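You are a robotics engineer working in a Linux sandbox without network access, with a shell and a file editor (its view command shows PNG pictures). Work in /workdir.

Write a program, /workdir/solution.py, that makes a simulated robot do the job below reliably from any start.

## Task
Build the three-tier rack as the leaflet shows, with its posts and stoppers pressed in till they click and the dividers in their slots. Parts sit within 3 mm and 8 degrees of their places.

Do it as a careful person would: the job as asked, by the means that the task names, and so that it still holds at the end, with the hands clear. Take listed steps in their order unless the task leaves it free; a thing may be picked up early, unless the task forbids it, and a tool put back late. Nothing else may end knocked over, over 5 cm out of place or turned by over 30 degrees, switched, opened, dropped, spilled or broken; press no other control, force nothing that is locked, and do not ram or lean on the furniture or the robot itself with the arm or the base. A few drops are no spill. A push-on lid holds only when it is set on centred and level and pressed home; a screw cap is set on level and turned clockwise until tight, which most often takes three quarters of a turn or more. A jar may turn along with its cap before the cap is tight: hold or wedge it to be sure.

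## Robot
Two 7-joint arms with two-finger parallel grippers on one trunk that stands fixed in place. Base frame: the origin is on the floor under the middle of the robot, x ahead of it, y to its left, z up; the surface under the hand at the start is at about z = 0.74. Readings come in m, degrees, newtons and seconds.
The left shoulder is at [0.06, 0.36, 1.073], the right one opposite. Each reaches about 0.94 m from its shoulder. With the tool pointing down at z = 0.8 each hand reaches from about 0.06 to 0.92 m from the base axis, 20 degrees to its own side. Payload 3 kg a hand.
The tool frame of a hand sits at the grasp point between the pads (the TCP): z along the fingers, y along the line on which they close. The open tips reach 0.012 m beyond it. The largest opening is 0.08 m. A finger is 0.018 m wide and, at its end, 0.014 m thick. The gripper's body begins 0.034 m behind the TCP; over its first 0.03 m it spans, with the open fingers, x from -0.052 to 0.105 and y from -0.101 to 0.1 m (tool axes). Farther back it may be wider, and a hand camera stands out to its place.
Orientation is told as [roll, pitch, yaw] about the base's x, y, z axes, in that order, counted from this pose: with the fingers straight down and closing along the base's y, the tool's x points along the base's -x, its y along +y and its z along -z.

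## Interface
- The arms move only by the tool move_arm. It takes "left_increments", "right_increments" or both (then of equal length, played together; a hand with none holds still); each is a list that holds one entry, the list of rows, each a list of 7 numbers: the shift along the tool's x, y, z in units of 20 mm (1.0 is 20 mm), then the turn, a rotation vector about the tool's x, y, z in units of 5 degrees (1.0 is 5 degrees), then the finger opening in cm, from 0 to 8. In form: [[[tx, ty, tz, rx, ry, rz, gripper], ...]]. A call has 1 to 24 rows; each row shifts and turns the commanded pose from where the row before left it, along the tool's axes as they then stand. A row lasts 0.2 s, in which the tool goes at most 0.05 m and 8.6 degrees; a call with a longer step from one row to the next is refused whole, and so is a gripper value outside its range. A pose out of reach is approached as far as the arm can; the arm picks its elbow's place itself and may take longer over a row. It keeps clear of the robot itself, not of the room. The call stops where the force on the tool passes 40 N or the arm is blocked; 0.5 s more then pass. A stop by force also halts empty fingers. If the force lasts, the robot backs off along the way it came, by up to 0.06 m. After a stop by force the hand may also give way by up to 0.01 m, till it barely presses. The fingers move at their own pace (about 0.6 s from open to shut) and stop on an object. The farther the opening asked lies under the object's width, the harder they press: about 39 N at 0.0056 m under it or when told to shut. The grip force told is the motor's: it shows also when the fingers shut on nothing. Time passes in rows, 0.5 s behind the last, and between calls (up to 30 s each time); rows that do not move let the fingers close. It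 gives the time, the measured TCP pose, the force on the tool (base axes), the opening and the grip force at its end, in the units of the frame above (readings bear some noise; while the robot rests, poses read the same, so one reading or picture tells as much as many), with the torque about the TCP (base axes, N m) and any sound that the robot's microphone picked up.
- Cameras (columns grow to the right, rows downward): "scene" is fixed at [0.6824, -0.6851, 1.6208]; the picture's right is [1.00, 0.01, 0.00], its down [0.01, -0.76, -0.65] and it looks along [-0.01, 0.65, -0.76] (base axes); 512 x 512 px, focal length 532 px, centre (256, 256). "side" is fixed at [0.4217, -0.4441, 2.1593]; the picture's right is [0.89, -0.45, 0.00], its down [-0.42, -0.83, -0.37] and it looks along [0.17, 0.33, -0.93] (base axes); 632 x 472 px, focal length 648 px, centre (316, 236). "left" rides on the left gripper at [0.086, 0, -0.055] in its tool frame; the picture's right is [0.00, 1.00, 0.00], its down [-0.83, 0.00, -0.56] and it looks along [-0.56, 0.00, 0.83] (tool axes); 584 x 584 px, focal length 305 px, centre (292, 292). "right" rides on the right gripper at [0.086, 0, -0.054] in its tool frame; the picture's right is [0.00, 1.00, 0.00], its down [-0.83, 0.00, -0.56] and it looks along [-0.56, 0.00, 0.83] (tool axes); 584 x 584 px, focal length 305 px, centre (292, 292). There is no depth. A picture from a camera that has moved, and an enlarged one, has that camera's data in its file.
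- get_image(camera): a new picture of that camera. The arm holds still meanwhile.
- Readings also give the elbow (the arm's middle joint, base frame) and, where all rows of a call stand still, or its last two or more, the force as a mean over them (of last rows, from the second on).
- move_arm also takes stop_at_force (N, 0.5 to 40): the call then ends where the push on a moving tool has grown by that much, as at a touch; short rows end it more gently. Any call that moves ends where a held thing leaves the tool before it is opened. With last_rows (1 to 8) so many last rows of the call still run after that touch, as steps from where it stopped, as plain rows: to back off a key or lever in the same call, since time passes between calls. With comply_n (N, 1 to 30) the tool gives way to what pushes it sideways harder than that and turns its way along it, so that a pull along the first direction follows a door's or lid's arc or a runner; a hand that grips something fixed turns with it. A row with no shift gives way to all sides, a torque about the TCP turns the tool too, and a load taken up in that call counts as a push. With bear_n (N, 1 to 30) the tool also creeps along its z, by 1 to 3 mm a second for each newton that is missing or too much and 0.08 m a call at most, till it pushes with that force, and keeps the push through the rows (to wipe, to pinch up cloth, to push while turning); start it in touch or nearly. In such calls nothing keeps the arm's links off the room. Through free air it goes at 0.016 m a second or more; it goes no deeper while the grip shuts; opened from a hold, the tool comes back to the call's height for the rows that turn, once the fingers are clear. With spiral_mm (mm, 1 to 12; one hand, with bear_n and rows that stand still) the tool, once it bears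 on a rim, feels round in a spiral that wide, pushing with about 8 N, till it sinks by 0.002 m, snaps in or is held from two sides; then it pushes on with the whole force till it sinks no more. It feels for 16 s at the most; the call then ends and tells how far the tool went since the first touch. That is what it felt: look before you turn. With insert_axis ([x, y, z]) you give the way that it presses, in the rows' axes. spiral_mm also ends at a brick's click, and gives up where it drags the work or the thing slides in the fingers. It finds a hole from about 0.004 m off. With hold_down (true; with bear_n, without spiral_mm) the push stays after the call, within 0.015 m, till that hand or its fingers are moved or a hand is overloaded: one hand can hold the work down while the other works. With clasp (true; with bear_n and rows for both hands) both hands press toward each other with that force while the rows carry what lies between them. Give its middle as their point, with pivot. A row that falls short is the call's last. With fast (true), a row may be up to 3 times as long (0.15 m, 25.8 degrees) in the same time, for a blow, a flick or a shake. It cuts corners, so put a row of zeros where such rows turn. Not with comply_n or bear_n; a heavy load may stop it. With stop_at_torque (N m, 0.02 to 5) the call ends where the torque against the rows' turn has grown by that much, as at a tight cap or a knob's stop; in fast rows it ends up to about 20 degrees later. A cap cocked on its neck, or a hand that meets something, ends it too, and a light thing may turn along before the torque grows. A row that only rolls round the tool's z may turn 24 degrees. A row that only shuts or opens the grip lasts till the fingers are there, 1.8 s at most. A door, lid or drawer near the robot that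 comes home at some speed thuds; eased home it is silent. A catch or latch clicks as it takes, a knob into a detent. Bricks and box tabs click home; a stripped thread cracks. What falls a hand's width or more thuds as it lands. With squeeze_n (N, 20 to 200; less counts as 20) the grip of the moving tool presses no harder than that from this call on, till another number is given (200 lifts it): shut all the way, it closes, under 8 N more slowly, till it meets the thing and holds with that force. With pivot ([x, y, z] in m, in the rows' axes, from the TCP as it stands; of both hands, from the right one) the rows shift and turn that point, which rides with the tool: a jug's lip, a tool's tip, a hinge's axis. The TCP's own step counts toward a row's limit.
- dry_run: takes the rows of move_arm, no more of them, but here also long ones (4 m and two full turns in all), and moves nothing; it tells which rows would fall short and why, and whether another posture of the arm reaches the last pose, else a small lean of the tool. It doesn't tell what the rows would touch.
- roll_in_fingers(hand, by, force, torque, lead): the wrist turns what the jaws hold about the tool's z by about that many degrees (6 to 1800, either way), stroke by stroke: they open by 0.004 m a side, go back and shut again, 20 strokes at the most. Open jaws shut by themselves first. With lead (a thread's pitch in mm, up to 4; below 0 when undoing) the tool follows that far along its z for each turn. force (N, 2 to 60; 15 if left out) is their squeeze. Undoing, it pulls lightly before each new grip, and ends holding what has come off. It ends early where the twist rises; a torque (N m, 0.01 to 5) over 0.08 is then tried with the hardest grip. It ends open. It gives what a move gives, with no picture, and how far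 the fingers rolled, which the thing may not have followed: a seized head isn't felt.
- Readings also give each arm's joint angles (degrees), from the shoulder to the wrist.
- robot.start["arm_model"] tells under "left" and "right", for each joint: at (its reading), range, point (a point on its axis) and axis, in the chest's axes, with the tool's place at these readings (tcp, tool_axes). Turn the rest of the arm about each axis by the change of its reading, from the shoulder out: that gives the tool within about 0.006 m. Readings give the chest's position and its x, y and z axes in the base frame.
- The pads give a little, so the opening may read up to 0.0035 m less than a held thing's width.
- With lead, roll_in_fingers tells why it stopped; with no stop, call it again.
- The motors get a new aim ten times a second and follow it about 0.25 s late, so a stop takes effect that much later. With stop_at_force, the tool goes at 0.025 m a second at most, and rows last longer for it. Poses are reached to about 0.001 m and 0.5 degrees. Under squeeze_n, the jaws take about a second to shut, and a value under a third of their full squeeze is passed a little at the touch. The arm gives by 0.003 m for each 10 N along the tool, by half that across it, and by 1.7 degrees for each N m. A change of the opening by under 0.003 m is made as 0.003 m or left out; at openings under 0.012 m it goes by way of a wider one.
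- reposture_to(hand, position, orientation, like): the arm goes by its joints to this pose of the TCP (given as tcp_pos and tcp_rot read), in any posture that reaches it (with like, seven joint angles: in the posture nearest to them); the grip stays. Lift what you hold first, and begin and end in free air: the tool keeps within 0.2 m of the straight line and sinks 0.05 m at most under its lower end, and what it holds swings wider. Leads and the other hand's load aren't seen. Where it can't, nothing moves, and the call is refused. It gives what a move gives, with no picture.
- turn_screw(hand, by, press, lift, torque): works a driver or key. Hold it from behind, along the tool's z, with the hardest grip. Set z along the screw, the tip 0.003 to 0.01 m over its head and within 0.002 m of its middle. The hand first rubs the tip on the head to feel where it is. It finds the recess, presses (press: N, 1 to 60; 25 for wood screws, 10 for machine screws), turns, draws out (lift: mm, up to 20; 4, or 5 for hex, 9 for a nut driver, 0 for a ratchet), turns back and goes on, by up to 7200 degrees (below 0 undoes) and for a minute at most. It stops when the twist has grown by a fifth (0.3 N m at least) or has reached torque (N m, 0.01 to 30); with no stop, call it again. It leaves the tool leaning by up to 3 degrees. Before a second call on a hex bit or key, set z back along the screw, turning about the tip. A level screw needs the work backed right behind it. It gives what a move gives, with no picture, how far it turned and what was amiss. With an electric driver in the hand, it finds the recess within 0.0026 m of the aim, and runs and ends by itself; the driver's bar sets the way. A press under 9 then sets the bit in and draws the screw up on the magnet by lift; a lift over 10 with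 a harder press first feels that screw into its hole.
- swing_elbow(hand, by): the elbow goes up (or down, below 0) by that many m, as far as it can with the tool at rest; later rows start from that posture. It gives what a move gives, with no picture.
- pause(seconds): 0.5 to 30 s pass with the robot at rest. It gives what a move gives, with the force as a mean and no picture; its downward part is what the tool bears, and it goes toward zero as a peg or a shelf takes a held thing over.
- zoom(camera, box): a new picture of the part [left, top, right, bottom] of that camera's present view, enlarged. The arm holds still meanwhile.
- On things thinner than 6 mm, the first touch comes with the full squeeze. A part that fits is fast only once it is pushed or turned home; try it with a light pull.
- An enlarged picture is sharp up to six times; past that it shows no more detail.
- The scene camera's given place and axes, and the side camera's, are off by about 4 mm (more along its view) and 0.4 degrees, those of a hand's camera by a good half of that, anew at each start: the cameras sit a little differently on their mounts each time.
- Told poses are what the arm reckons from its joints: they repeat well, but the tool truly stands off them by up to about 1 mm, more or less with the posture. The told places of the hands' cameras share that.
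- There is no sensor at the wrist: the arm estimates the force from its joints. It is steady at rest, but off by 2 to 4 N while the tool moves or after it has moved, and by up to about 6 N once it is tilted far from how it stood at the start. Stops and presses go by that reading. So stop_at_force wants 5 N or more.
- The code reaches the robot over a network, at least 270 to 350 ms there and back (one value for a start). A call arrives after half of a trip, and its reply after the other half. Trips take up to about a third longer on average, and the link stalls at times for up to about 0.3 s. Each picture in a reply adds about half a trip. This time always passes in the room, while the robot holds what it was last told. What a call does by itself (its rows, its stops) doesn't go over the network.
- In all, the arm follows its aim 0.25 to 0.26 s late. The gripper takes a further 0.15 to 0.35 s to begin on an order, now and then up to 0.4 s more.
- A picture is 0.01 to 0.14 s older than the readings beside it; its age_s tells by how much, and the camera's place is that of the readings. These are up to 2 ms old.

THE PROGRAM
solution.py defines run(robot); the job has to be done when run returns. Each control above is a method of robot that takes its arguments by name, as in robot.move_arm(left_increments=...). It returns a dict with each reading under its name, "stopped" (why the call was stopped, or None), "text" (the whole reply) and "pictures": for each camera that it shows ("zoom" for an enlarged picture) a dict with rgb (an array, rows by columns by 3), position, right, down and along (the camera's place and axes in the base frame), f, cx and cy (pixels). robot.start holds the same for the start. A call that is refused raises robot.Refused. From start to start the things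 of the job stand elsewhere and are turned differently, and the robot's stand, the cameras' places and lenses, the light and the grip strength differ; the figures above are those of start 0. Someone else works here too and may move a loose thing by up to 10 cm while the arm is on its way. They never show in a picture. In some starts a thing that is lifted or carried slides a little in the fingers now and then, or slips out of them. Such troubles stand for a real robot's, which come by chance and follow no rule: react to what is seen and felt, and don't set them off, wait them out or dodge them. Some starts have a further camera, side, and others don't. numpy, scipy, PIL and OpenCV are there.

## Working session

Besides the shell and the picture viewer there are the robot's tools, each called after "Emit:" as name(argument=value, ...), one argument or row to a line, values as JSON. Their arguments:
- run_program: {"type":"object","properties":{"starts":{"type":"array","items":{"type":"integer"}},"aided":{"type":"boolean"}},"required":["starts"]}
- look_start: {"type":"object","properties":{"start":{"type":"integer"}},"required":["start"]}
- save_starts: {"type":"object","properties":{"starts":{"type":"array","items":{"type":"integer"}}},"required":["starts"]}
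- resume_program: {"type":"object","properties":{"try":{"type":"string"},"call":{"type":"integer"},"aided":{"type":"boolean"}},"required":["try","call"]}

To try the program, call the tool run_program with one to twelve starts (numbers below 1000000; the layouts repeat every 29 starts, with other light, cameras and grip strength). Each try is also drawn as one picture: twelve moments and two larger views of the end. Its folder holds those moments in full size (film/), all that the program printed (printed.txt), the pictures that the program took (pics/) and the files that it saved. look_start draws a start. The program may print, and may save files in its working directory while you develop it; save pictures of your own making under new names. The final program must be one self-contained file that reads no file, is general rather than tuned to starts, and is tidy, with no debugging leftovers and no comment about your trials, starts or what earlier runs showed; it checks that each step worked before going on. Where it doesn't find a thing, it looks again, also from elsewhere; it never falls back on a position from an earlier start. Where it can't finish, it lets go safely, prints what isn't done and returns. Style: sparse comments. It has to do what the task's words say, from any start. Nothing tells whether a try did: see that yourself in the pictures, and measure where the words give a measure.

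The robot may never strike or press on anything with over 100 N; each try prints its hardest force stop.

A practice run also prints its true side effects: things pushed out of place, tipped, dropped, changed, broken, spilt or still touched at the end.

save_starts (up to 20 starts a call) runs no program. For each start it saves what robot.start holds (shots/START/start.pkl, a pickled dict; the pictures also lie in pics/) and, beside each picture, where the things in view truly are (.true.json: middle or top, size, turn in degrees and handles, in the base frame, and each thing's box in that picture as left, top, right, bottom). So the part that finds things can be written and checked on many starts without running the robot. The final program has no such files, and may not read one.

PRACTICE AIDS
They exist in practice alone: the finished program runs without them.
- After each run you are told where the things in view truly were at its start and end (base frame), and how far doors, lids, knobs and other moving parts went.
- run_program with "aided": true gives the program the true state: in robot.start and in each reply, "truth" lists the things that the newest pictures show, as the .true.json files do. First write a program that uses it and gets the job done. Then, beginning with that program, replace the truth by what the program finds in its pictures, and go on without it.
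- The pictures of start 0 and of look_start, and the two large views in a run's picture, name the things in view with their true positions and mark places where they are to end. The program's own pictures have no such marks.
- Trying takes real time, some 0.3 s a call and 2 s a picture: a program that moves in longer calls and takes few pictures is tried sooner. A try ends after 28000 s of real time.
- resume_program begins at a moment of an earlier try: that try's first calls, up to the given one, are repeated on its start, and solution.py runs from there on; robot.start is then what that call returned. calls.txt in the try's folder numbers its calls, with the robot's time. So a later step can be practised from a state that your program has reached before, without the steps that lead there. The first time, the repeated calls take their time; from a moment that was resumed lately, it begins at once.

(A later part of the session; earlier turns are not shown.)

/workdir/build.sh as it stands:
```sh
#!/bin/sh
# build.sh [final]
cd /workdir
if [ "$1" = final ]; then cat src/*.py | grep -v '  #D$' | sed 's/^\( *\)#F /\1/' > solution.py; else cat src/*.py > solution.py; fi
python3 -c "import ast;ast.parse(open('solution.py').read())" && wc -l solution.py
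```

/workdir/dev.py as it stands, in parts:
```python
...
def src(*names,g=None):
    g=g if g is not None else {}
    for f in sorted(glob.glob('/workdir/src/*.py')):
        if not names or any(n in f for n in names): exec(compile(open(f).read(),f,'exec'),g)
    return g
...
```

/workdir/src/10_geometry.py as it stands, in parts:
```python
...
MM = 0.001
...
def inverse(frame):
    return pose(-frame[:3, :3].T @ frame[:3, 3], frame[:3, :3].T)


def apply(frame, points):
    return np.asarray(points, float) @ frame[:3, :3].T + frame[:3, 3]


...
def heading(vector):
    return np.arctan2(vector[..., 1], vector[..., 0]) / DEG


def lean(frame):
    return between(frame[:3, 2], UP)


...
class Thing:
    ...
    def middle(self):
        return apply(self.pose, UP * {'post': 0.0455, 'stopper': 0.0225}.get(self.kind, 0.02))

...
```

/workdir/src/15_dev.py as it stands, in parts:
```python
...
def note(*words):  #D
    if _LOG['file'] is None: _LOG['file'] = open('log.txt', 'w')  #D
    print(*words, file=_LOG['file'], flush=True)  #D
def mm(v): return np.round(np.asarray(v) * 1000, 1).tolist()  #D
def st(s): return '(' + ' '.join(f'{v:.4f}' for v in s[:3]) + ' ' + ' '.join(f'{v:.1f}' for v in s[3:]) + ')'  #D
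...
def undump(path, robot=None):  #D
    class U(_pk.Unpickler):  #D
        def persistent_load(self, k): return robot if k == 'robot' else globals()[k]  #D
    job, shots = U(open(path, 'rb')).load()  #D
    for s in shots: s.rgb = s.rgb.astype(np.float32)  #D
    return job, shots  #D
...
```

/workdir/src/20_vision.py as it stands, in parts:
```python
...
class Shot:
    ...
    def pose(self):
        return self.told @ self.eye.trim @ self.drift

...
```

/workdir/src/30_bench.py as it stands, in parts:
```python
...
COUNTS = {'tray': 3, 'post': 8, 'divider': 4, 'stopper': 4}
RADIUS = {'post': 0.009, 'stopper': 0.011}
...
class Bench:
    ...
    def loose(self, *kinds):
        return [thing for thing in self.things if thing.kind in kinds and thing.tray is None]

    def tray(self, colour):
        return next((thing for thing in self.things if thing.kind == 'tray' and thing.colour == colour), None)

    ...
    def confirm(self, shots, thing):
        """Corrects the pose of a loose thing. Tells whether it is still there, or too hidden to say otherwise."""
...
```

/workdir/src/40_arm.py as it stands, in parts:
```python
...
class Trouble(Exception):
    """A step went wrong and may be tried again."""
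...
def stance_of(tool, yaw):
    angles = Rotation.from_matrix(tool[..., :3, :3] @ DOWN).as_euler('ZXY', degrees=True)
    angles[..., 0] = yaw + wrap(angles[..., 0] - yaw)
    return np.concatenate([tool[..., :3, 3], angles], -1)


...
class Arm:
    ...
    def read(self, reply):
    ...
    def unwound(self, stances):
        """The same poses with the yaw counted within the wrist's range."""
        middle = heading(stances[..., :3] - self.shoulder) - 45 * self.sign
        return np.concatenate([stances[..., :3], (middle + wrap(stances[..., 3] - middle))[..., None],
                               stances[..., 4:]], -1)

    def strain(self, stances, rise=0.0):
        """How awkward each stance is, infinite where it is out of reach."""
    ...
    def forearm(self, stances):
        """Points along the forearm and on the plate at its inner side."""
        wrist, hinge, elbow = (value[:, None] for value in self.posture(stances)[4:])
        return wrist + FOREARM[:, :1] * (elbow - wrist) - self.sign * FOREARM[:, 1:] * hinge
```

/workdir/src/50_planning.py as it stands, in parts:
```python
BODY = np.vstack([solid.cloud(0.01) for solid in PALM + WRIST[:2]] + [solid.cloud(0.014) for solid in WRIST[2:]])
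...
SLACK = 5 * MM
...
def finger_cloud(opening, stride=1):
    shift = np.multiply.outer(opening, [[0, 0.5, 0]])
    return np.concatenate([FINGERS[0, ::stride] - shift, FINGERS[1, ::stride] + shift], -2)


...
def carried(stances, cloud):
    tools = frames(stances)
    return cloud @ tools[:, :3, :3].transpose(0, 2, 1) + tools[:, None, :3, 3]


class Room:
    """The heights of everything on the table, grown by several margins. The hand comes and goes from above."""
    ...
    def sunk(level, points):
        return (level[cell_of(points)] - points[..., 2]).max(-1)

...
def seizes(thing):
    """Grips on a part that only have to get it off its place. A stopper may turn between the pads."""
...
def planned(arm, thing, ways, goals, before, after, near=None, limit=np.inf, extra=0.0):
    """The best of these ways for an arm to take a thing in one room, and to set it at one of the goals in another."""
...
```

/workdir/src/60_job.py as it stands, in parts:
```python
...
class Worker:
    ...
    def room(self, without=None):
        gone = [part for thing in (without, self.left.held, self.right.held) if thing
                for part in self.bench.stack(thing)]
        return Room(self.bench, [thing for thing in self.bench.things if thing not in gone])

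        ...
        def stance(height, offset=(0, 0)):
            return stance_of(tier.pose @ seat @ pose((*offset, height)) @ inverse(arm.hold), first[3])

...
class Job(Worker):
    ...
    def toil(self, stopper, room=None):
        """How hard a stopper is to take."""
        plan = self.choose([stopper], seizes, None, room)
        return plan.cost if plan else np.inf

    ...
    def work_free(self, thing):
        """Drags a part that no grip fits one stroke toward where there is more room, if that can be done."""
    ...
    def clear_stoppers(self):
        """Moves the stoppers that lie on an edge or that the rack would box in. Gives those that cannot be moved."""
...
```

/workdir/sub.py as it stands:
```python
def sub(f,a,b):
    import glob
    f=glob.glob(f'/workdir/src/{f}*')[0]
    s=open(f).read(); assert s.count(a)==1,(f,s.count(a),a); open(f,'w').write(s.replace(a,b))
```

```bash
cd /workdir && grep -v '  #D$' src/50_planning.py; head -5 runs/049_start251/calls.txt | cut -c1-200
```

```text
BODY = np.vstack([solid.cloud(0.01) for solid in PALM + WRIST[:2]] + [solid.cloud(0.014) for solid in WRIST[2:]])
FINGERS = np.array([solid.cloud(0.003) for solid in fingers(0.0)])
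CLOUDS = {kind: np.vstack([solid.cloud(0.012 if kind == 'tray' else 0.006) for solid in solids])
          for kind, solids in SHAPES.items()}
PITCHES = (0, -12, 12, -22, 22, -30, 30, -38, 38, -45, 45)
SLACK = 5 * MM
LIFT = 0.02
LIKENESS = np.array([20, 20, 20, 0.05, 0, 0.05])


def finger_cloud(opening, stride=1):
    shift = np.multiply.outer(opening, [[0, 0.5, 0]])
    return np.concatenate([FINGERS[0, ::stride] - shift, FINGERS[1, ::stride] + shift], -2)


def hand_cloud(opening, held=None, hold=None):
    return np.vstack([BODY, finger_cloud(opening, 5)] + ([apply(hold, CLOUDS[held.kind])] if held else []))


def carried(stances, cloud):
    tools = frames(stances)
    return cloud @ tools[:, :3, :3].transpose(0, 2, 1) + tools[:, None, :3, 3]


class Room:
    """The heights of everything on the table, grown by several margins. The hand comes and goes from above."""

    def __init__(self, bench, things):
        self.top = bench.heights(things)
        unknown = np.abs(FLOOR[..., 1] - bench.kit.pose[1, 3]) > 0.43 if bench.kit else True
        self.tight = cv2.dilate(self.top, disc(0.002))
        # A fingertip may brush a loose stopper, which gives way.
        fixed = bench.heights([thing for thing in things if thing not in bench.loose('stopper')])
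        self.firm = np.maximum(cv2.dilate(fixed, disc(0.002)), cv2.erode(self.top, disc(0.002)))
        self.snug = cv2.dilate(self.top, disc(0.006))
        self.wide = cv2.dilate(np.maximum(self.top, np.float32(TABLE + 0.1) * unknown), disc(0.018))
        # A lost tray may lie on top of anything.
        self.wide += 0.08 * bool(bench.kit and bench.missing('tray'))
        self.broad = cv2.dilate(self.top, np.ones((61, 61), np.uint8))
        self.known = {}

    @staticmethod
    def sunk(level, points):
        return (level[cell_of(points)] - points[..., 2]).max(-1)

    def clears(self, arm, stances):
        """At which of these stances the forearm keeps off everything."""
        return self.sunk(self.broad, arm.forearm(stances)) < -0.07

    def sift(self, arm, stances, openings, costs, slack):
        """The numbers of the stances that pass a quick test for room, the cheapest first."""
        order = np.argsort(costs)[:np.isfinite(costs).sum()]
        for batch in np.split(order, range(60, len(order), 300)) if len(order) else ():
            tips = carried(stances[batch], finger_cloud(openings[batch], 13))
            depth = np.maximum(self.sunk(self.firm, tips), self.sunk(self.snug, carried(stances[batch], BODY[::9])))
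            yield from batch[(depth < slack) & self.clears(arm, stances[batch])]

    def crowding(self, stance, opening):
        """How far the hand has to be raised from a stance so as not to touch, and how cramped it then is."""
        key = (opening, *np.rint(stance * (1e4, 1e4, 1e4, 5, 5, 5)))
            tips, body = carried(stance, finger_cloud(opening))[0], carried(stance, BODY)[0]
            rise = max(self.sunk(self.firm, tips) + 0.8 * MM, self.sunk(self.snug, body) + 3 * MM, 0)
            self.known[key] = rise, (300 * rise + 2 * (self.sunk(self.tight, tips) > rise)
                                     + 0.4 * ramp(self.sunk(self.snug, tips) - rise, 0, 0.006)
                                     + 0.8 * ramp(self.sunk(self.wide, body) - rise, -0.012, 0.02))

    def in_sight(self, camera, point):
        line = point + unit(camera - point) * np.arange(0.03, np.linalg.norm(camera - point), 0.005)[:, None]
        return self.sunk(self.tight, line) < 0

    def route(self, arm, start, goal, cloud, level=False):
        """The corners of a path that goes up, across within reach, and down."""
        path = paced([start, goal], 0.01, 3)
        if len(path) <= 3:
            return [path]
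        along = np.linspace(0, 1, len(path))
        if not level:
            path[:, 5] *= 1 - ramp(abs(goal[3] - start[3]), 40, 120) * np.minimum(1.3 * np.sin(np.pi * along), 1)
        low, free = path[:, 2].copy(), ramp(np.minimum(along, 1 - along) * len(path), 0, 4)
        gaps = np.abs(along[:, None] - along) * len(path)
        for _ in range(4):
            stretch, roll, bend, *_ = arm.posture(path)
            # A straight wrist could flip over, so the hand points more nearly down there.
            straight = np.maximum(ramp(bend, 16, 8), ramp(roll, 100, 130)) * (not level)
            path[:, 5] *= 1 - 0.5 * np.max(straight - 0.12 * gaps, axis=1) * free
            excess = np.max(np.maximum(stretch - 0.695, 0) - 0.004 * gaps, axis=1) * free
            path[:, :2] -= 1.1 * excess[:, None] * unit(path[:, :2] - arm.shoulder[:2])
            need = path[:, 2] + np.maximum(self.sunk(self.wide, carried(path, cloud)) + LIFT,
                                           self.sunk(self.broad, arm.forearm(path)) + 0.08)
            need = np.maximum(np.max(need - 0.012 * np.maximum(gaps - 2, 0), axis=1), low)
            path[:, 2] = np.minimum(np.maximum.accumulate(need), np.maximum.accumulate(need[::-1])[::-1])
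        return [np.array([start, path[0]]), path, np.array([path[-1], goal])]


def sweep(legs, step):
    """Rows' stances along the legs of a route, which keep its corners."""
    pieces = [paced(leg, step)[1:] for leg in legs if np.abs(leg[-1] - leg[0]).max() > 1e-5]
    return np.vstack([legs[0][:1], *pieces, legs[-1][-1:]])


def backed(stance, distance):
    """A stance drawn back along the fingers."""
    return stance - np.pad(distance * frames(stance)[0, :3, 2], (0, 3))


def pinches(frame, points, opening, pitches=PITCHES):
    """Grips that close along a frame's y at these points of it (mm, with a cost), either way round."""
    for (*point, cost), turn, pitch in itertools.product(points, (0, 180), pitches):
        yield stance_of(frame @ frames([*np.multiply(point, MM), turn, 0, pitch])[0], 0.0), opening, cost


def overhang(pitch):
    """How far the fingers reach below the grasp point."""
    return 0.012 * np.cos(pitch * DEG) + 0.009 * abs(np.sin(pitch * DEG))


def fan(thing, points, yaws, opening):
    """Grips on a round part at these points and yaws at every pitch, with the fingertips above its underside."""
    for ((x, y, z), cost), yaw, pitch in itertools.product(points, yaws, PITCHES):
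        rise = 0 if thing.upright else max(overhang(pitch) + 1.6 * MM - RADIUS[thing.kind], 0)
        yield np.array([x, y, z + rise, yaw, 0, pitch]), opening, cost


def grips(thing):
    """Ways to take hold of a thing that leave it as it lies: the stance, the opening and a cost."""
    if thing.kind == 'tray':
        for turn, wall, cost in ((0, 61.5, 0), (180, 61.5, 0), (90, 91.5, 0.4), (270, 91.5, 0.4)):
            for opening in (0.022,) if lean(thing.pose) < 5 else (0.03, 0.04, 0.05):
                point = (0, wall, 30, cost + 20 * (opening - 0.022))
                yield from pinches(thing.pose @ flat(0, 0, 0, turn), [point], opening)
    elif thing.kind == 'divider':
        yield from pinches(thing.pose, [(x, 0, 32, abs(x) / 40) for x in range(-30, 31, 15)], 0.02)
    else:
        heights = {('post', True): ((69, 0), (74, 0.3)), ('post', False): ((62, 0), (50, 0.3), (72, 0.4), (40, 1)),
                   ('stopper', True): ((28, 0), (31, 0.5)),
                   ('stopper', False): ((24, 0), (27, 0.15), (29, 0.4), (31, 0.8))}[thing.kind, thing.upright]
        bearing = heading(thing.pose[:3, 2])
        yield from fan(thing, [(apply(thing.pose, UP * height * MM), cost) for height, cost in heights],
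                       range(0, 360, 15) if thing.upright else (bearing, bearing + 180), 2 * RADIUS[thing.kind] + 0.014)


def seizes(thing):
    """Grips on a part that only have to get it off its place. A stopper may turn between the pads."""
    if thing.upright or thing.kind == 'tray':
        yield from grips(thing)
    elif thing.kind == 'divider':
        face = thing.pose @ pose(0.02 * UP, spin([-np.sign(thing.pose[2, 1]) * 90 * DEG, 0, 0]))
        for (opening, cost), pitch in itertools.product(((0.05, 0), (0.046, 1)), PITCHES[:7]):
            points = [(side * x, 0, overhang(pitch) / MM - 2, cost + abs(x - 40) / 20 + abs(pitch) / 12)
                      for side in (-1, 1) for x in (30, 40, 50)]
            yield from pinches(face, points, opening, [pitch])
    else:
        middle, bearing = thing.middle, heading(thing.pose[:3, 2])
        offsets = np.linspace(-0.005, 0.005, 5) if thing.kind == 'stopper' else np.linspace(-0.04, 0.04, 9)
        for turn in range(0, 360, 15 if thing.kind == 'stopper' else 180):
            frame = flat(*middle, bearing + turn)
            slope = (frame[:3, 0] @ thing.pose[:3, 2]) * thing.pose[2, 2]
            across = apply(inverse(frame) @ thing.pose, CLOUDS[thing.kind])[:, 1]
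            awkward = np.interp(abs(wrap(turn, 180)), (0, 15, 30, 45, 60, 75, 90), (0, 0.9, 2.2, 5, 5.5, 3.5, 0.5))
            awkward *= 1 + 3 * max(thing.pose[2, 2], 0)
            # Taken end to end, a stopper springs out unless its peg is well on the pad.
            astray = np.abs(offsets - apply(inverse(frame), thing.pose[:3, 3])[0]) * (abs(wrap(turn, 180)) > 50)
            costs = awkward + 0.6 * np.abs(offsets) / offsets[-1] + 5 * ramp(astray, 0.007, 0.011)
            for play, extra in ((0.011, 0), (0.005, 0.5)):
                points = [(apply(frame, (x, (across.min() + across.max()) / 2, slope * x)), cost + extra)
                          for x, cost in zip(offsets, costs)]
                yield from fan(thing, points, [bearing + turn], np.ptp(across) + play)


def presses(thing):
    """Ways to rest the shut fingers on a part that lies: the stances and their costs."""
    cloud, long = apply(thing.pose, CLOUDS[thing.kind]), thing.pose[:3, 0 if thing.kind == 'divider' else 2]
    turns = np.array([(0, 0, 0, yaw, 0, pitch) for yaw in range(0, 360, 15) for pitch in PITCHES], float)
    edges = np.column_stack([-0.009 * np.sign(turns[:, 5]), np.tile((0, 0.012), (len(turns), 1))])
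    turns[:, :3] = -(frames(turns)[:, :3, :3] @ edges[..., None])[..., 0]
    stances, costs = [], []
    alongs = (0, -0.006, 0.006) if thing.kind == 'stopper' else (0, -0.02, 0.02, -0.035, 0.035)
    for along, aside in itertools.product(alongs, (0, -0.004, 0.004)):
        point = thing.middle + along * long + aside * unit(np.cross(UP, long))
        point[2] = cloud[np.linalg.norm(cloud[:, :2] - point[:2], axis=1) < 0.01, 2].max()
        stances.append(turns + np.pad(point, (0, 3)))
        costs.append(np.full(len(turns), 30 * abs(along) + 200 * abs(aside)))
    return np.vstack(stances), np.concatenate(costs)


def dragged(arm, thing, shift, room):
    """The cost and the stance of the best press with which an arm can drag a part this far."""
    stances, costs = presses(thing)
    stances, shift = arm.unwound(stances), np.pad(shift, (0, 3))
    costs = costs + np.maximum(arm.strain(stances, 0.05), arm.strain(stances + shift, 0.05))
    best = np.inf, None
    for k in room.sift(arm, stances, np.zeros(len(costs)), costs, MM):
        if costs[k] >= best[0]:
            break
        path = paced([stances[k], stances[k] + shift], 0.015)
        rise, cost = np.max([room.crowding(stance, 0.0) for stance in path], axis=0)
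        if rise < MM and costs[k] + cost < best[0] and room.clears(arm, path).all():
            best = costs[k] + cost, stances[k]
    return best


def towed(arm, posts, shift, before, after):
    """The cost and the stance of the best grip from the side on one of these posts, to slide the rack this far."""
    stances = arm.unwound(np.array([(*post.middle, yaw, 0, pitch) for post in posts
                                    for yaw in range(0, 360, 10) for pitch in (65, 75, 85)]))
    shift = np.pad(shift, (0, 3))
    costs = np.maximum(arm.strain(stances, 0.1), arm.strain(stances + shift, 0.1))
    for k in np.argsort(costs)[:np.isfinite(costs).sum()]:
        ends = np.array([stances[k], backed(stances[k], 0.06)])
        if all(room.sunk(room.snug, carried(way, BODY)).max() < -6 * MM and room.clears(arm, way).all()
               and np.isfinite(arm.strain(way)).all() for room, way in ((before, ends), (after, ends + shift))):
            return costs[k], stances[k]
    return np.inf, None


def squared(thing, yaw):
    """The pose that a round part takes when the pads turn it square to them."""
    if thing.upright:
        return thing.pose @ flat(0, 0, 0, yaw - heading(thing.pose[:3, 0]))
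    bearing = heading(-thing.pose[:3, 2])
    return lying(thing.kind, thing.middle, bearing + wrap(yaw - bearing, 180), lean(thing.pose)).pose


def alike(kind, goal, cost=0.0):
    """Goals that look the same as this one."""
    return [(goal @ flat(0, 0, 0, turn), cost) for turn in (range(0, 360, 15) if kind in RADIUS else (0, 180))]


def setting(arm, hold, opening, goals, room, yaw, limit=np.inf, slack=0.0):
    """The cost, stance and goal of the best way to set down what is held like this."""
    targets, costs = (np.array(values) for values in zip(*goals))
    stances = arm.unwound(stance_of(targets @ inverse(hold), 0.0))
    costs = costs + arm.strain(stances, 0.06) + np.abs(stances[:, 3] - yaw) / 300
    best = limit, None, None
    for k in room.sift(arm, stances, np.full(len(goals), opening), np.where(costs < limit, costs, np.inf), slack):
        if costs[k] >= best[0]:
            break
        rise, cost = room.crowding(stances[k], opening)
        if rise <= slack and costs[k] + cost + 1000 * rise < best[0]:
            best = costs[k] + cost + 1000 * rise, stances[k], targets[k]
    return best


@dataclass
class Plan:
    cost: float
    arm: Arm
    thing: Thing
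    ways: object
    pick: np.ndarray
    opening: float
    goals: list


def planned(arm, thing, ways, goals, before, after, near=None, limit=np.inf, extra=0.0):
    """The best of these ways for an arm to take a thing in one room, and to set it at one of the goals in another."""
    picks, openings, costs = (np.array(values) for values in zip(*ways(thing)))
    picks = arm.unwound(picks)
    costs = costs + extra + arm.strain(picks, 0.1 if thing.kind == 'post' else 0.05)
    if near is not None:
        costs = costs + np.minimum(np.abs(picks - near) @ LIKENESS, 1.5)
    for failed in thing.failed:
        costs = costs + 3 * ramp(np.abs(picks - failed) @ LIKENESS, 2, 0)
    best, least = None, min(cost for _, cost in goals) if goals else 0
    for k in before.sift(arm, picks, openings, costs, SLACK):
        if costs[k] + least >= limit:
            break
        rise, cost = before.crowding(picks[k], openings[k])
        pick, cost = raised(picks[k], rise), costs[k] + cost if rise < SLACK else np.inf
        if cost + least >= limit:
            continue
        if goals:
            turns = thing.kind in RADIUS and abs(frames(pick)[0, :3, 1] @ thing.pose[:3, 2]) < 0.77
            hold = inverse(frames(pick)[0]) @ (squared(thing, pick[3]) if turns else thing.pose)
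            rest, place, _ = setting(arm, hold, openings[k], goals, after, pick[3], limit - cost)
            cost = np.inf if place is None else cost + rest
        if cost < limit:
            best, limit = Plan(cost, arm, thing, ways, pick, openings[k], goals), cost
    return best


def handover(giver, goals, room):
    """How a divider held by its edges can pass to the other hand: both stances, and its pose in that hand."""
    taker, body = giver.other, PALM + WRIST + fingers(0.056)
    reach = np.vstack([hand_cloud(0.02) - UP * back for back in (0, 0.02, 0.05)])
    holds = []
    for hold in (giver.hold, giver.hold @ pose(0.04 * UP, DOWN)):
        for stance, opening, cost in grips(Thing('divider', 'yellow', np.eye(4))):
            grip = frames(stance)[0]
            points = apply(hold @ grip, reach)
            gap = min((points @ solid.planes[:, :3].T + solid.planes[:, 3]).max(1).min() for solid in body)
            if gap > 5 * MM:
                cost += setting(taker, inverse(grip), opening, goals, room, 0.0)[0] + 2 * ramp(gap, 0.015, 0.005)
                holds.append((hold @ grip, inverse(grip), cost))
    best, limit = None, np.inf
    for x, z, yaw, roll in itertools.product((0.5, 0.58), (1.0, 1.15) * bool(holds), range(0, 360, 30), (-45, 45)):
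        mine = giver.unwound(np.array([x, 0, z, yaw, roll, 0.0]))
        tools = frames(mine)[0] @ np.array([entry[0] for entry in holds])
        stances = taker.unwound(stance_of(tools, 0.0))
        costs = giver.strain(mine) + taker.strain(stances) + [entry[2] for entry in holds] + 2 * z
        costs[tools[:, 2, 2] > -0.4] = np.inf
        k = np.argmin(costs)
        if costs[k] < limit:
            hands = [apply(tool, hand_cloud(0.06)) for tool in (frames(mine)[0], tools[k])]
            apart = np.linalg.norm(giver.forearm(mine)[0][:, None] - taker.forearm(stances[k])[0], axis=2).min()
            if (apart > 0.22 and giver.sign * (hands[0][:, 1].mean() - hands[1][:, 1].mean()) > 0.05
                    and room.sunk(room.wide, np.vstack(hands)) < -2 * LIFT):
                best, limit = (mine, stances[k], holds[k][1]), costs[k]
    return best
1 1.7 s move_arm
2 2.1 s get_image
3 3.7 s move_arm
4 4.0 s get_image
5 8.3 s move_arm
```

```bash
cd /workdir && ls runs/050_start254/*.pkl | head -20; ls runs/050_start254/ | grep at_stopper | head -3; cat t_why.py; grep -n "LEAFLET" src/*.py | head; sed -n 186,228p src/30_bench.py
```

```text
runs/050_start254/insp005.pkl
runs/050_start254/insp008.pkl
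runs/050_start254/job0045.pkl
runs/050_start254/job0167.pkl
runs/050_start254/job0207.pkl
runs/050_start254/trouble0112.pkl
runs/050_start254/trouble0264.pkl
runs/050_start254/trouble0326.pkl
runs/050_start254/trouble0389.pkl
runs/050_start254/trouble0483.pkl
runs/050_start254/trouble0540.pkl
runs/050_start254/trouble0604.pkl
runs/050_start254/trouble0704.pkl
runs/050_start254/trouble0764.pkl
runs/050_start254/trouble0830.pkl
v001_at_stopper.jpg
v002_at_stopper.jpg
v003_at_stopper.jpg
from dev import *
import time,sys,os
G=src(); globals().update(G)
job,shots=undump('/workdir/'+sys.argv[1]); kind=sys.argv[2]
os.chdir("/tmp"); open("log.txt","w")
room=job.room()
for g in job.bench.loose(kind):
  if len(sys.argv)>3 and g.colour!=sys.argv[3]: continue
  print(g,g.middle,lean(g.pose),g.pose[2,:3])
  for arm in job.arms:
    P,O,C=(np.array(v) for v in zip(*seizes(g))); P=arm.unwound(P); S=arm.strain(P,0.05)
    ok=np.isfinite(S)
    T=room.sunk(room.firm,carried(P,finger_cloud(O,1))); B=room.sunk(room.snug,carried(P,BODY)); fa=room.sunk(room.broad,arm.forearm(P))<-0.07
    print(arm.side,len(P),ok.sum(),(ok&(T<SLACK)).sum(),(ok&(B<SLACK)).sum(),(ok&fa).sum())
    for k in np.argsort(np.maximum(T,B)+(~ok))[:6]: print('   ',st(P[k]),round(S[k],1),mm([T[k],B[k]]),fa[k])
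src/30_bench.py:15:LEAFLET = Solid([(up * 0.5 + back, across, up * 0.866) for up in (0, 0.297) for across in (-0.21, 0.21)
src/30_bench.py:343:            leaflet.solids = [LEAFLET]
src/60_job.py:264:            costs += 0.7 * np.isfinite(LEAFLET.entry(apply(back, point), unit(sight) @ back[:3, :3].T))
        """Whether no holder stands between a point and the table's near edge."""
        return apply(inverse(self.kit.pose), point)[0] < 0.115

    def heights(self, things):
        top = np.full(CELLS, TABLE, np.float32)
        if self.leaflet:
            back, across = np.moveaxis((FLOOR - self.leaflet.pose[:2, 3]) @ self.leaflet.pose[:2, :2], -1, 0)
            top += np.clip(1.75 * back, 0, 0.265) * (np.abs(across) < 0.215)
        things, parts = things + [self.kit] * bool(self.kit), np.zeros_like(top)
        tilted = [thing for thing in things if thing.kind != 'stopper' and np.abs(thing.pose[2, :3]).max() < 0.995]
        for thing in tilted:
            skin = apply(thing.pose, SKINS[thing.kind])
            np.maximum.at(top, cell_of(skin), skin[:, 2])
        pieces = [apply(thing.pose, solid.points) for thing in things if thing not in tilted for solid in thing.solids]
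        for corners in sorted(pieces, key=lambda corners: corners[:, 2].max()):
            outline = cv2.convexHull(np.rint((corners[:, 1::-1] - CORNER[::-1]) / CELL * 8).astype(np.int32))
            cv2.fillConvexPoly(parts, outline, float(corners[:, 2].max()), shift=3)
        return np.maximum(top, parts)

    def ground(self, x, y):
        if self.kit is None:
            return BOARD
        local = apply(inverse(self.kit.pose), (x, y, BOARD))[:2]
        return max([TABLE] + [BOARD + solid.points[:, 2].max() for solid in FIXTURES
                              if (np.abs(local - solid.middle[:2]) < np.ptp(solid.points, axis=0)[:2] / 2).all()])

    def margin(self, stopper):
        """How far a stopper's centre of mass is from the nearest edge over which it could drop."""
        centre = apply(stopper.pose, 0.0205 * UP)
        lower = self.heights([]) < centre[2] - RADIUS['stopper'] - 6 * MM
        lower |= (self.bare == 0) & (FLOOR[..., 0] < self.kit.pose[0, 3])
        return np.linalg.norm(FLOOR[lower] - centre[:2], axis=1).min()

    def best_of(self, shots, guesses, instead=None, **freedom):
        """Fits each guess and gives the best with its score."""
        results, scene = [], [thing for thing in self.scene if thing is not instead]
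        for thing in guesses:
            near = sorted((shot for shot in shots if len(shot.outline(thing, scene + [thing])[0]) > 8),
                          key=lambda shot: np.linalg.norm(shot.pose[:3, 3] - thing.middle))[:5]
            seen, share = fit(near, scene + [thing], [resting(thing, **freedom)], (9, 5, 3, 2))[thing]
            results.append((thing, share * seen / (seen + 8)))
        return max(results, key=lambda result: result[1])
```

```bash
cd /workdir && cat > t_254.py <<'EOF'
from dev import *
import os
G=src(); globals().update(G)
job,_=undump('/workdir/runs/050_start254/trouble0112.pkl'); bench=job.bench
os.chdir('/tmp'); open('log.txt','w')
g=max(bench.loose('stopper'),key=lambda s:s.middle[0]); room=job.room()
print(g.middle,lean(g.pose),heading(g.pose[:3,2]),'leaflet',bench.leaflet.pose[:3,3],heading(bench.leaflet.pose[:3,0]), apply(inverse(bench.leaflet.pose),g.middle))
for arm in job.arms:
    P,O,C=(np.array(v) for v in zip(*seizes(g))); P=arm.unwound(P); S=arm.strain(P,0.05)
    ok=np.isfinite(S)
    T=room.sunk(room.firm,carried(P,finger_cloud(O,1))); B=room.sunk(room.snug,carried(P,BODY)); fa=room.sunk(room.broad,arm.forearm(P))<-0.07
    print(arm.side,len(P),ok.sum(),(ok&(T<SLACK)).sum(),(ok&(B<SLACK)).sum(),(ok&fa).sum())
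    for k in np.argsort(np.maximum(T,B)+(~ok))[:6]: print('   ',st(P[k]),round(S[k],1),round(C[k],1),mm([T[k],B[k]]),fa[k])
base=bench.tray('lavender')
print('toil',job.toil(g),'without base',job.toil(g,job.room(base)))
job.drag=lambda *a: print('DRAG',a[0].side,st(a[2]),mm(a[3]))
print(job.work_free(g))
print(open('log.txt').read()[:1500])
EOF
python3 t_254.py
```

```text
[ 0.9243 -0.1995  0.7531] 70.99239288486523 61.87767072413897 leaflet [ 0.938  -0.1073  0.7442] -2.811343551724658 [-0.0091 -0.0928  0.0089]
left 2640 0 0 0 0
    (0.9183 -0.2033 0.7581 -193.1 0.0 45.0) inf 7.5 [-2.9, -4.9] False
    (0.9183 -0.2033 0.7581 -193.1 0.0 45.0) inf 8.0 [-2.9, -4.9] False
    (0.9195 -0.2040 0.7579 -178.1 0.0 38.0) inf 12.0 [-2.9, -13.1] False
    (0.9195 -0.2040 0.7578 -178.1 0.0 30.0) inf 11.5 [-2.9, -5.6] True
    (0.9195 -0.2040 0.7578 -178.1 0.0 30.0) inf 12.0 [-2.9, -5.6] True
    (0.9195 -0.2040 0.7579 -178.1 0.0 38.0) inf 11.5 [-2.8, -13.1] False
right 2640 82 28 32 30
    (0.9183 -0.2033 0.7581 166.9 0.0 45.0) 2.7 7.5 [-2.9, -4.9] False
    (0.9183 -0.2033 0.7581 166.9 0.0 45.0) 2.7 8.0 [-2.9, -4.9] False
    (0.9195 -0.2040 0.7579 181.9 0.0 38.0) 3.4 12.0 [-2.9, -13.1] False
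    (0.9195 -0.2040 0.7579 181.9 0.0 38.0) 3.4 11.5 [-2.8, -13.1] False
    (0.9183 -0.2033 0.7583 166.9 0.0 38.0) 3.3 8.0 [-1.5, -13.5] False
    (0.9183 -0.2033 0.7583 166.9 0.0 38.0) 3.3 7.5 [-1.5, -13.5] False
toil inf without base 11.233341670451562
DRAG right (0.9214 -0.2044 0.7803 165.0 0.0 38.0) [-15.9, -59.4, 0.0]
True
work free white stopper 12 [(2.9, [-28.5, -106.3]), (3.6, [-26.0, -15.0]), (4.5, [-29.0, -7.8]), (8.0, [-26.0, 15.0]), (8.3, [-30.0, 0.0]), (8.4, [-29.0, 7.8]), (8.5, [-31.8, 31.8]), (8.6, [-31.8, -31.8])]
   drag right (0.9214 -0.2044 0.7803 165.0 0.0 38.0) [-15.9, -59.4, 0.0]
```

View /workdir/runs/050_start254/v003_at_stopper.jpg

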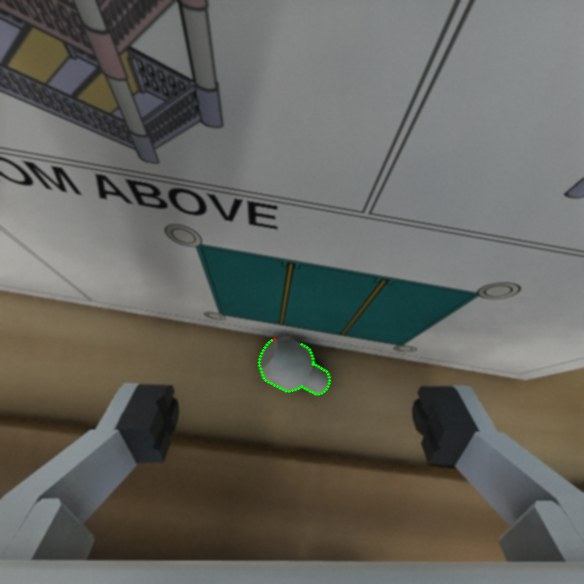

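```bash
cd /workdir && python3 - <<'EOF'
L=[l.split() for l in open('runs/049_start251/calls.txt')]
s='';last=0
for l in L:
    c={'move_arm':'m','get_image':'I','zoom':'Z','reposture_to':'R'}.get(l[3],'?')
    if int(l[0])%25==1: s+=f'\n{l[0]:>4} {l[1]:>7} '
    dt=float(l[1])-last; last=float(l[1])
    s+=c+(f'{dt:.0f}' if dt>4 else '')+(' '.join(l[4:]))
print(s)
EOF
ls runs/049_start251/ runs/049_start251/film | head -40
```

```text
   1     1.7 mImIm4Im4RIm4ImIm4RIm4ImIm29mm6mI
  26    76.2 mmmmmmm6mmmmmmIm7ImmmmmmmmR
  51   125.0 IZmm5mmIZm5RRImmmmmmmRmm5RRI
  76   171.3 Zmm5mmIZm4Rm5RIm4RImIm4RIm4Im5Im9
 101   229.3 Immmmmmmm5m4RIZmmmmmm7mmRImm
 126   283.5 mmmmmmRIZmmmmmmRImmmmmmm4R
 151   334.1 mm4RRIZmmmm4mmmImmmmmmmmmmR
 176   379.1 Immmmmmm4Rm4m6RIZmmmmmmm6mRIm
 201   434.8 mmmmmmmIZmmmmIZmIm4Im5RIm4RI
 226   483.4 m4Im4Im8RImmmmmmmm6RmRIZmmmmm
 251   540.1 m4RImmmmmmmRm4mIZmmmmmmmmmm
 276   588.6 ImmmmmmmmRIZmIZmmmmmmRmIm
 301   628.9 mmmmmm4Rmm4IZmmmmmmmImmmmmm
 326   680.9 m4Rm5mIZmmmmmIZm6RImmmmmmm6mR
 351   730.5 mIZmm5mmIZm6mRImmmmmmm6mRIZm
 376   777.4 m5mmmIZmmImmmmmmm6mmIZmmmmm
 401   824.9 mm5RmRmImmmmmmm6mRmmmmmmRmm
 426   878.6 Rm5RmmmmmmmIm5Im4ImIm4Im4Im4RIm6
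 451   934.4 RmmImmmmmmm6mRmmmmmRmmRmRm5
 476   989.0 RmmmmmmmIm4Im4ImIm4Im4Im4RIm6Rm
 501  1042.6 mImmmmmmm6mRm5RIZmmmmmmm24mmI
 526  1115.4 mmmmmmmRmmmmmmIm5RRImmmmmm
 551  1161.4 m6mm4IZmIZmmmm4mmm28mRm5mImmmmm
 576  1235.2 mm6mmmmmmmIm5Immmmmmm6mRRmRI
 601  1283.4 Zmmmmmm5RmR
runs/049_start251/:
calls.txt
film
film.png
pics
printed.txt
solution.py

runs/049_start251/film:
00_0s.png
01_65s.png
02_106s.png
03_148s.png
04_211s.png
05_303s.png
06_471s.png
07_649s.png
08_854s.png
09_1001s.png
10_1175s.png
11_1307s.png
```

View /workdir/runs/049_start253/film.png

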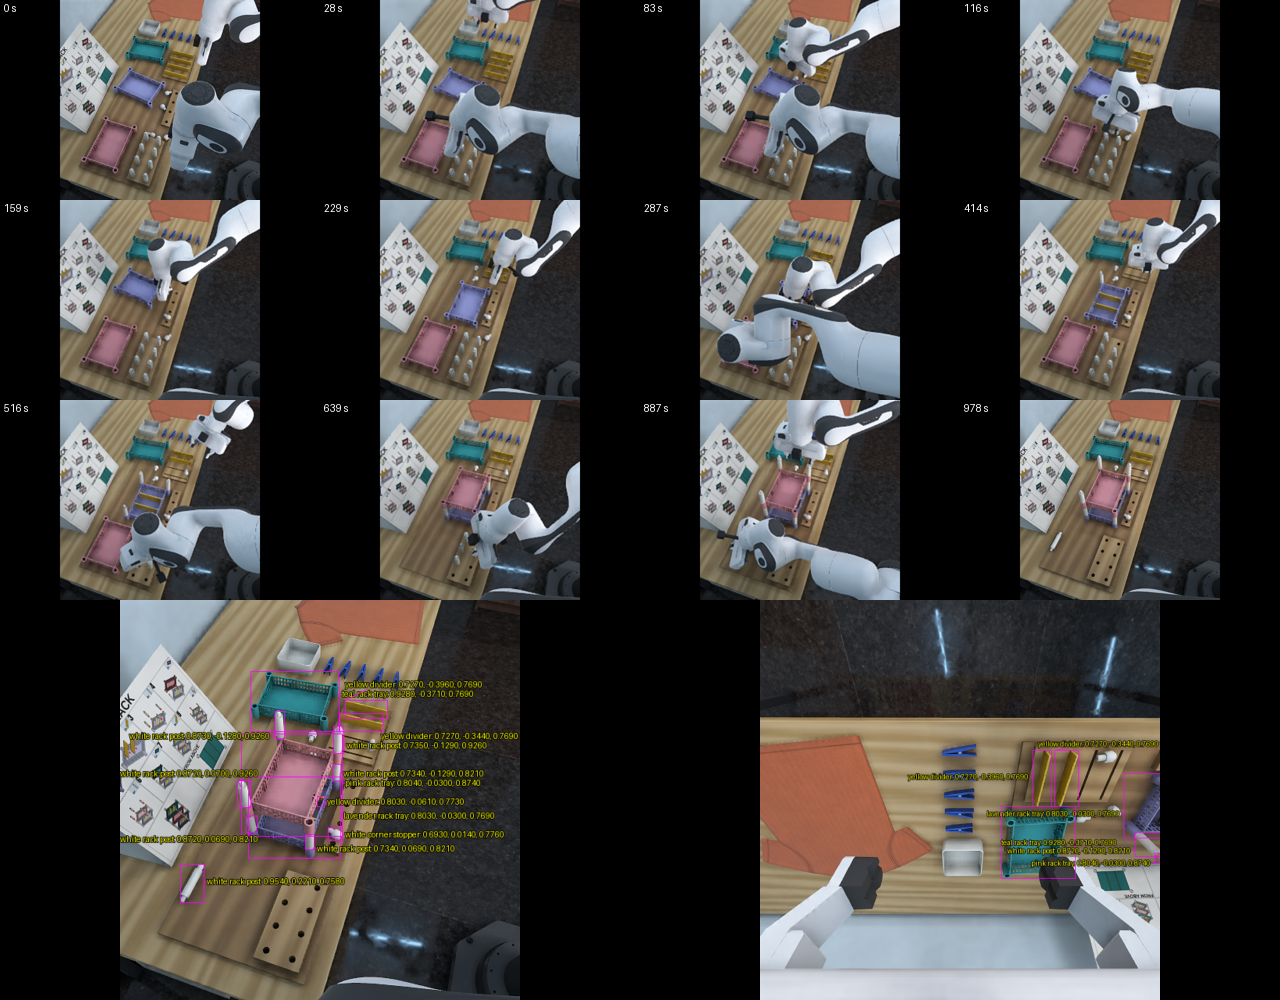

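```bash
cd /workdir && grep -n "def grasp" -A22 src/60_job.py; grep -n "def review" -A16 src/60_job.py; grep -n "def set_base" -A10 src/60_job.py; grep -n "failed" src/*.py; grep -n "def follow" -A16 src/40_arm.py | grep "#D"
```

```text
190:    def grasp(self, plan):
191-        arm, thing = plan.arm, plan.thing
192-        note(f'pick {thing} at', thing.middle, arm.side, f'cost {plan.cost:.2f}', st(plan.pick))  #D
193-        above = 0.06 if thing.kind == 'tray' else 0.045
194-        for _ in range(3):
195-            arm.opening = 0.05 if thing.upright and thing.kind not in RADIUS else 0.08
196-            self.travel(arm, self.hover(arm, plan.pick, above))
197-            self.confirm(arm, thing)
198-            plan = planned(arm, thing, plan.ways, plan.goals, self.room(), self.room(thing), plan.pick)
199-            if plan is None:
200-                raise Trouble(f'the {thing} does not lie as it seemed')
201-            if arm.miss(self.hover(arm, plan.pick, above)) < 0.015:
202-                break
203-        note('   grip', st(plan.pick), f'{plan.opening:.3f} cost {plan.cost:.2f}')  #D
204-        thing.failed.append(plan.pick)
205-        arm.opening = plan.opening
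206-        self.travel(arm, raised(arm.stance, -0.003))
207-        self.travel(arm, raised(plan.pick, above - 0.003))
208-        arm.settle(raised(plan.pick, above - 0.012))
209-        if arm.line(plan.pick, 0.005, stop_at_force=10) and arm.miss(plan.pick) > 4 * MM:
210-            raise Trouble(f'the fingers met something on the way to the {thing}')
211-        edgewise = thing.kind == 'divider' and not thing.upright
212-        if edgewise:
142:    def review(self):
143-        """Checks from above that the loose things are where they were, and looks for those that are not."""
144-        bench = self.bench
145-        shots = [self.look(self.left if y > 0 else self.right, apply(bench.kit.pose, (0.1, y, 0)), *view, 0.33)
146-                 for y in (0.25, -0.25, -0.01) for view in VIEWS[:2]]
147-        note_picture('review', shots[::2], bench.things, bench.scene)  #D
148-        gone = [thing for thing in bench.loose(*COUNTS) if not bench.confirm(shots, thing)]
149-        for thing in gone:
150-            if bench.load(thing):
151-                self.find_rack()
152-            else:
153-                bench.things.remove(thing)
154-        self.search([thing.middle[:2] for thing in gone])
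155-
156-    def find_rack(self):
157-        self.bench.find_rack(self.look_round(*self.bench.top_tier().middle[:2]))
158-
745:    def set_base(self):
746-        self.site = self.choose_site()
747-        for _ in range(5):
748-            stuck = self.clear_stoppers()
749-            if not any(np.isfinite(self.toil(stopper)) or self.make_way(stopper) for stopper in stuck):
750-                break
751-        if self.off_site() and not self.covered(self.site):
752-            self.move_base(alike('tray', self.site))
753-
754-    def open_seats(self, kind, tier):
755-        """The poses of the seats that are still empty, the farthest first."""
src/10_geometry.py:141:        self.failed, self.laid = [], []
src/50_planning.py:266:    for failed in thing.failed:
src/50_planning.py:267:        costs = costs + 3 * ramp(np.abs(picks - failed) @ LIKENESS, 2, 0)
src/60_job.py:204:        thing.failed.append(plan.pick)
src/60_job.py:219:        thing.failed.clear()
79-        spoil(self, rows, options); path = np.vstack([path] + [path[-1:]] * 9)  #D
92-            note_reply(self, reply, aim, options)  #D
```

```bash
cd /workdir && cat > e_254.py <<'EOF'
from sub import sub
sub('60', '''            plan = planned(arm, thing, plan.ways, plan.goals, self.room(), self.room(thing), plan.pick)
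            if plan is None:
                raise Trouble(f'the {thing} does not lie as it seemed')
''', '''            intended = plan.pick
            plan = planned(arm, thing, plan.ways, plan.goals, self.room(), self.room(thing), intended)
            if plan is None:
                thing.failed.append(intended)
                raise Trouble(f'the {thing} does not lie as it seemed')
''')
sub('60', '''        gone = [thing for thing in bench.loose(*COUNTS) if not bench.confirm(shots, thing)]
        for thing in gone:
''', '''        studied = {thing: thing.pose for thing in bench.loose(*RADIUS) if thing.failed}
        gone = [thing for thing in bench.loose(*COUNTS) if not bench.confirm(shots, thing)]
        # What was measured from close by stands, unless the part has moved since.
        for thing, frame in studied.items():
            if np.linalg.norm((thing.pose - frame)[:3, 3]) < 9 * MM:
                thing.pose = frame
        for thing in gone:
''')
sub('60', '''    def off_site(self):''', '''    def pull_in(self, stopper):
        """Drags a stopper that would be hard to take even from an empty table, before the rack grows taller."""
        return self.toil(stopper, Room(self.bench, [stopper])) > 8 and self.work_free(stopper)

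    def off_site(self):''')
sub('60', '''            if kind != 'stopper':
                self.clear_stoppers()
''', '''            for _ in range(0 if kind == 'stopper' else 4):
                if not any(map(self.pull_in, self.clear_stoppers())):
                    break
''')
sub('40', '''            except self.robot.Refused as refusal:
''', '''            except self.robot.Refused as refusal:
                note('REFUSED', self.side, self.joints, st(stance_of(self.tool, self.stance[3])), [st(s) for s in path[:3]], st(path[-1]))  #D
''')
EOF
python3 e_254.py && ./build.sh && python3 - <<'EOF'
import sys; sys.path.insert(0,'/workdir')
from dev import *
G=src(); globals().update(G)
for f in ('trouble0112','job0167','trouble0264'):
    job,_=undump(f'/workdir/runs/050_start254/{f}.pkl'); bench=job.bench
    g=max(bench.loose('stopper'),key=lambda s:s.middle[0])
    print(g.pose[:3,3], job.toil(g,Room(bench,[g])))
EOF
```

```text
2508 solution.py
[ 0.9143 -0.2182  0.7458] 11.233341670451562
[ 0.9143 -0.2182  0.7458] 11.233341670451562
[ 0.9144 -0.2182  0.7461] 11.266209366856646
```

Emit:
run_program(
  starts=[254,251],
)

```text
start 254: the program ran to its end; ended at 1239 s after 578 calls; force stops 0; side effects: none; picture: runs/051_start254/film.png
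truly, at the start (base frame, m): lavender rack tray middle [0.745, -0.15, 0.769], turned -90.0 degrees; pink rack tray middle [0.783, 0.115, 0.769], turned -90.0 degrees; teal rack tray middle [0.828, -0.475, 0.769], turned -172.0 degrees; yellow divider middle [0.627, -0.34, 0.769], turned -90.0 degrees; yellow divider middle [0.627, -0.392, 0.769], turned -90.0 degrees; yellow divider middle [0.627, -0.444, 0.769], turned -90.0 degrees; yellow divider middle [0.627, -0.496, 0.769], turned -90.0 degrees; white rack post middle [0.59, 0.205, 0.796], turned 180.0 degrees; white rack post middle [0.59, 0.153, 0.796], turned 180.0 degrees; white rack post middle [0.59, 0.101, 0.796], turned 180.0 degrees; white rack post middle [0.59, 0.049, 0.796], turned 180.0 degrees; white rack post middle [0.645, 0.205, 0.796], turned 180.0 degrees; white rack post middle [0.645, 0.153, 0.796], turned 180.0 degrees; white rack post middle [0.645, 0.101, 0.796], turned 180.0 degrees; white rack post middle [0.645, 0.049, 0.796], turned 180.0 degrees; white corner stopper middle [0.894, -0.142, 0.75], turned -30.0 degrees
truly, at the end (base frame, m): lavender rack tray middle [0.747, -0.149, 0.769], turned -89.0 degrees; pink rack tray middle [0.747, -0.149, 0.874], turned -89.0 degrees; teal rack tray middle [0.748, -0.149, 0.979], turned -89.0 degrees; yellow divider middle [0.748, -0.18, 0.773], turned -89.0 degrees; yellow divider middle [0.747, -0.119, 0.773], turned -89.0 degrees; yellow divider middle [0.748, -0.179, 0.983], turned -89.0 degrees; yellow divider middle [0.747, -0.117, 0.983], turned -89.0 degrees; white rack post middle [0.676, -0.051, 0.821], turned -180.0 degrees; white rack post middle [0.68, -0.249, 0.926], turned -178.0 degrees; white rack post middle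 [0.817, -0.247, 0.926], turned 168.0 degrees; white rack post middle [0.817, -0.247, 0.821], turned -176.0 degrees; white rack post middle [0.677, -0.051, 0.926], turned -5.0 degrees; white rack post middle [0.815, -0.049, 0.926], turned 178.0 degrees; white rack post middle [0.814, -0.049, 0.821], turned 122.0 degrees; white rack post middle [0.679, -0.249, 0.821], turned -178.0 degrees; white corner stopper middle [0.818, -0.247, 1.002], turned -115.0 degrees
Trying again, as the white post slipped out.
Trying again, as the yellow divider slipped out.
The rack is built.

start 251: the program ran to its end; ended at 1027 s after 482 calls; force stops 0; side effects: none; picture: runs/051_start251/film.png
truly, at the start (base frame, m): lavender rack tray middle [0.74, 0.04, 0.769], turned -120.0 degrees; pink rack tray middle [0.785, 0.326, 0.769], turned 80.0 degrees; teal rack tray middle [0.79, -0.265, 0.769], turned -90.0 degrees; yellow divider middle [0.627, -0.19, 0.769], turned -90.0 degrees; yellow divider middle [0.627, -0.242, 0.769], turned -90.0 degrees; yellow divider middle [0.627, -0.294, 0.769], turned -90.0 degrees; yellow divider middle [0.627, -0.346, 0.769], turned -90.0 degrees; white rack post middle [0.59, 0.355, 0.796], turned 180.0 degrees; white rack post middle [0.59, 0.303, 0.796], turned 180.0 degrees; white rack post middle [0.59, 0.251, 0.796], turned 180.0 degrees; white rack post middle [0.59, 0.199, 0.796], turned 180.0 degrees; white rack post middle [0.645, 0.355, 0.796], turned 180.0 degrees; white rack post middle [0.645, 0.303, 0.796], turned 180.0 degrees; white rack post middle [0.645, 0.251, 0.796], turned 180.0 degrees; white rack post middle [0.645, 0.199, 0.796], turned 180.0 degrees; white corner stopper middle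 [0.523, -0.097, 0.751], turned 178.0 degrees
truly, at the end (base frame, m): lavender rack tray middle [0.739, 0.038, 0.769], turned -120.0 degrees; pink rack tray middle [0.74, 0.039, 0.874], turned 60.0 degrees; teal rack tray middle [0.741, 0.039, 0.979], turned -120.0 degrees; yellow divider middle [0.754, 0.065, 0.773], turned -120.0 degrees; yellow divider middle [0.723, 0.012, 0.773], turned -120.0 degrees; yellow divider middle [0.757, 0.066, 0.983], turned 60.0 degrees; yellow divider middle [0.725, 0.013, 0.983], turned 60.0 degrees; white rack post middle [0.749, -0.082, 0.821], turned -148.0 degrees; white rack post middle [0.729, 0.159, 0.821], turned 178.0 degrees; white rack post middle [0.75, -0.082, 0.926], turned -149.0 degrees; white rack post middle [0.63, -0.012, 0.926], turned 179.0 degrees; white rack post middle [0.849, 0.089, 0.821], turned 105.0 degrees; white rack post middle [0.63, -0.013, 0.821], turned 179.0 degrees; white rack post middle [0.849, 0.09, 0.926], turned -120.0 degrees; white rack post middle [0.73, 0.159, 0.926], turned 180.0 degrees; white corner stopper middle [0.731, 0.159, 1.002], turned -124.0 degrees
The rack is built.
```

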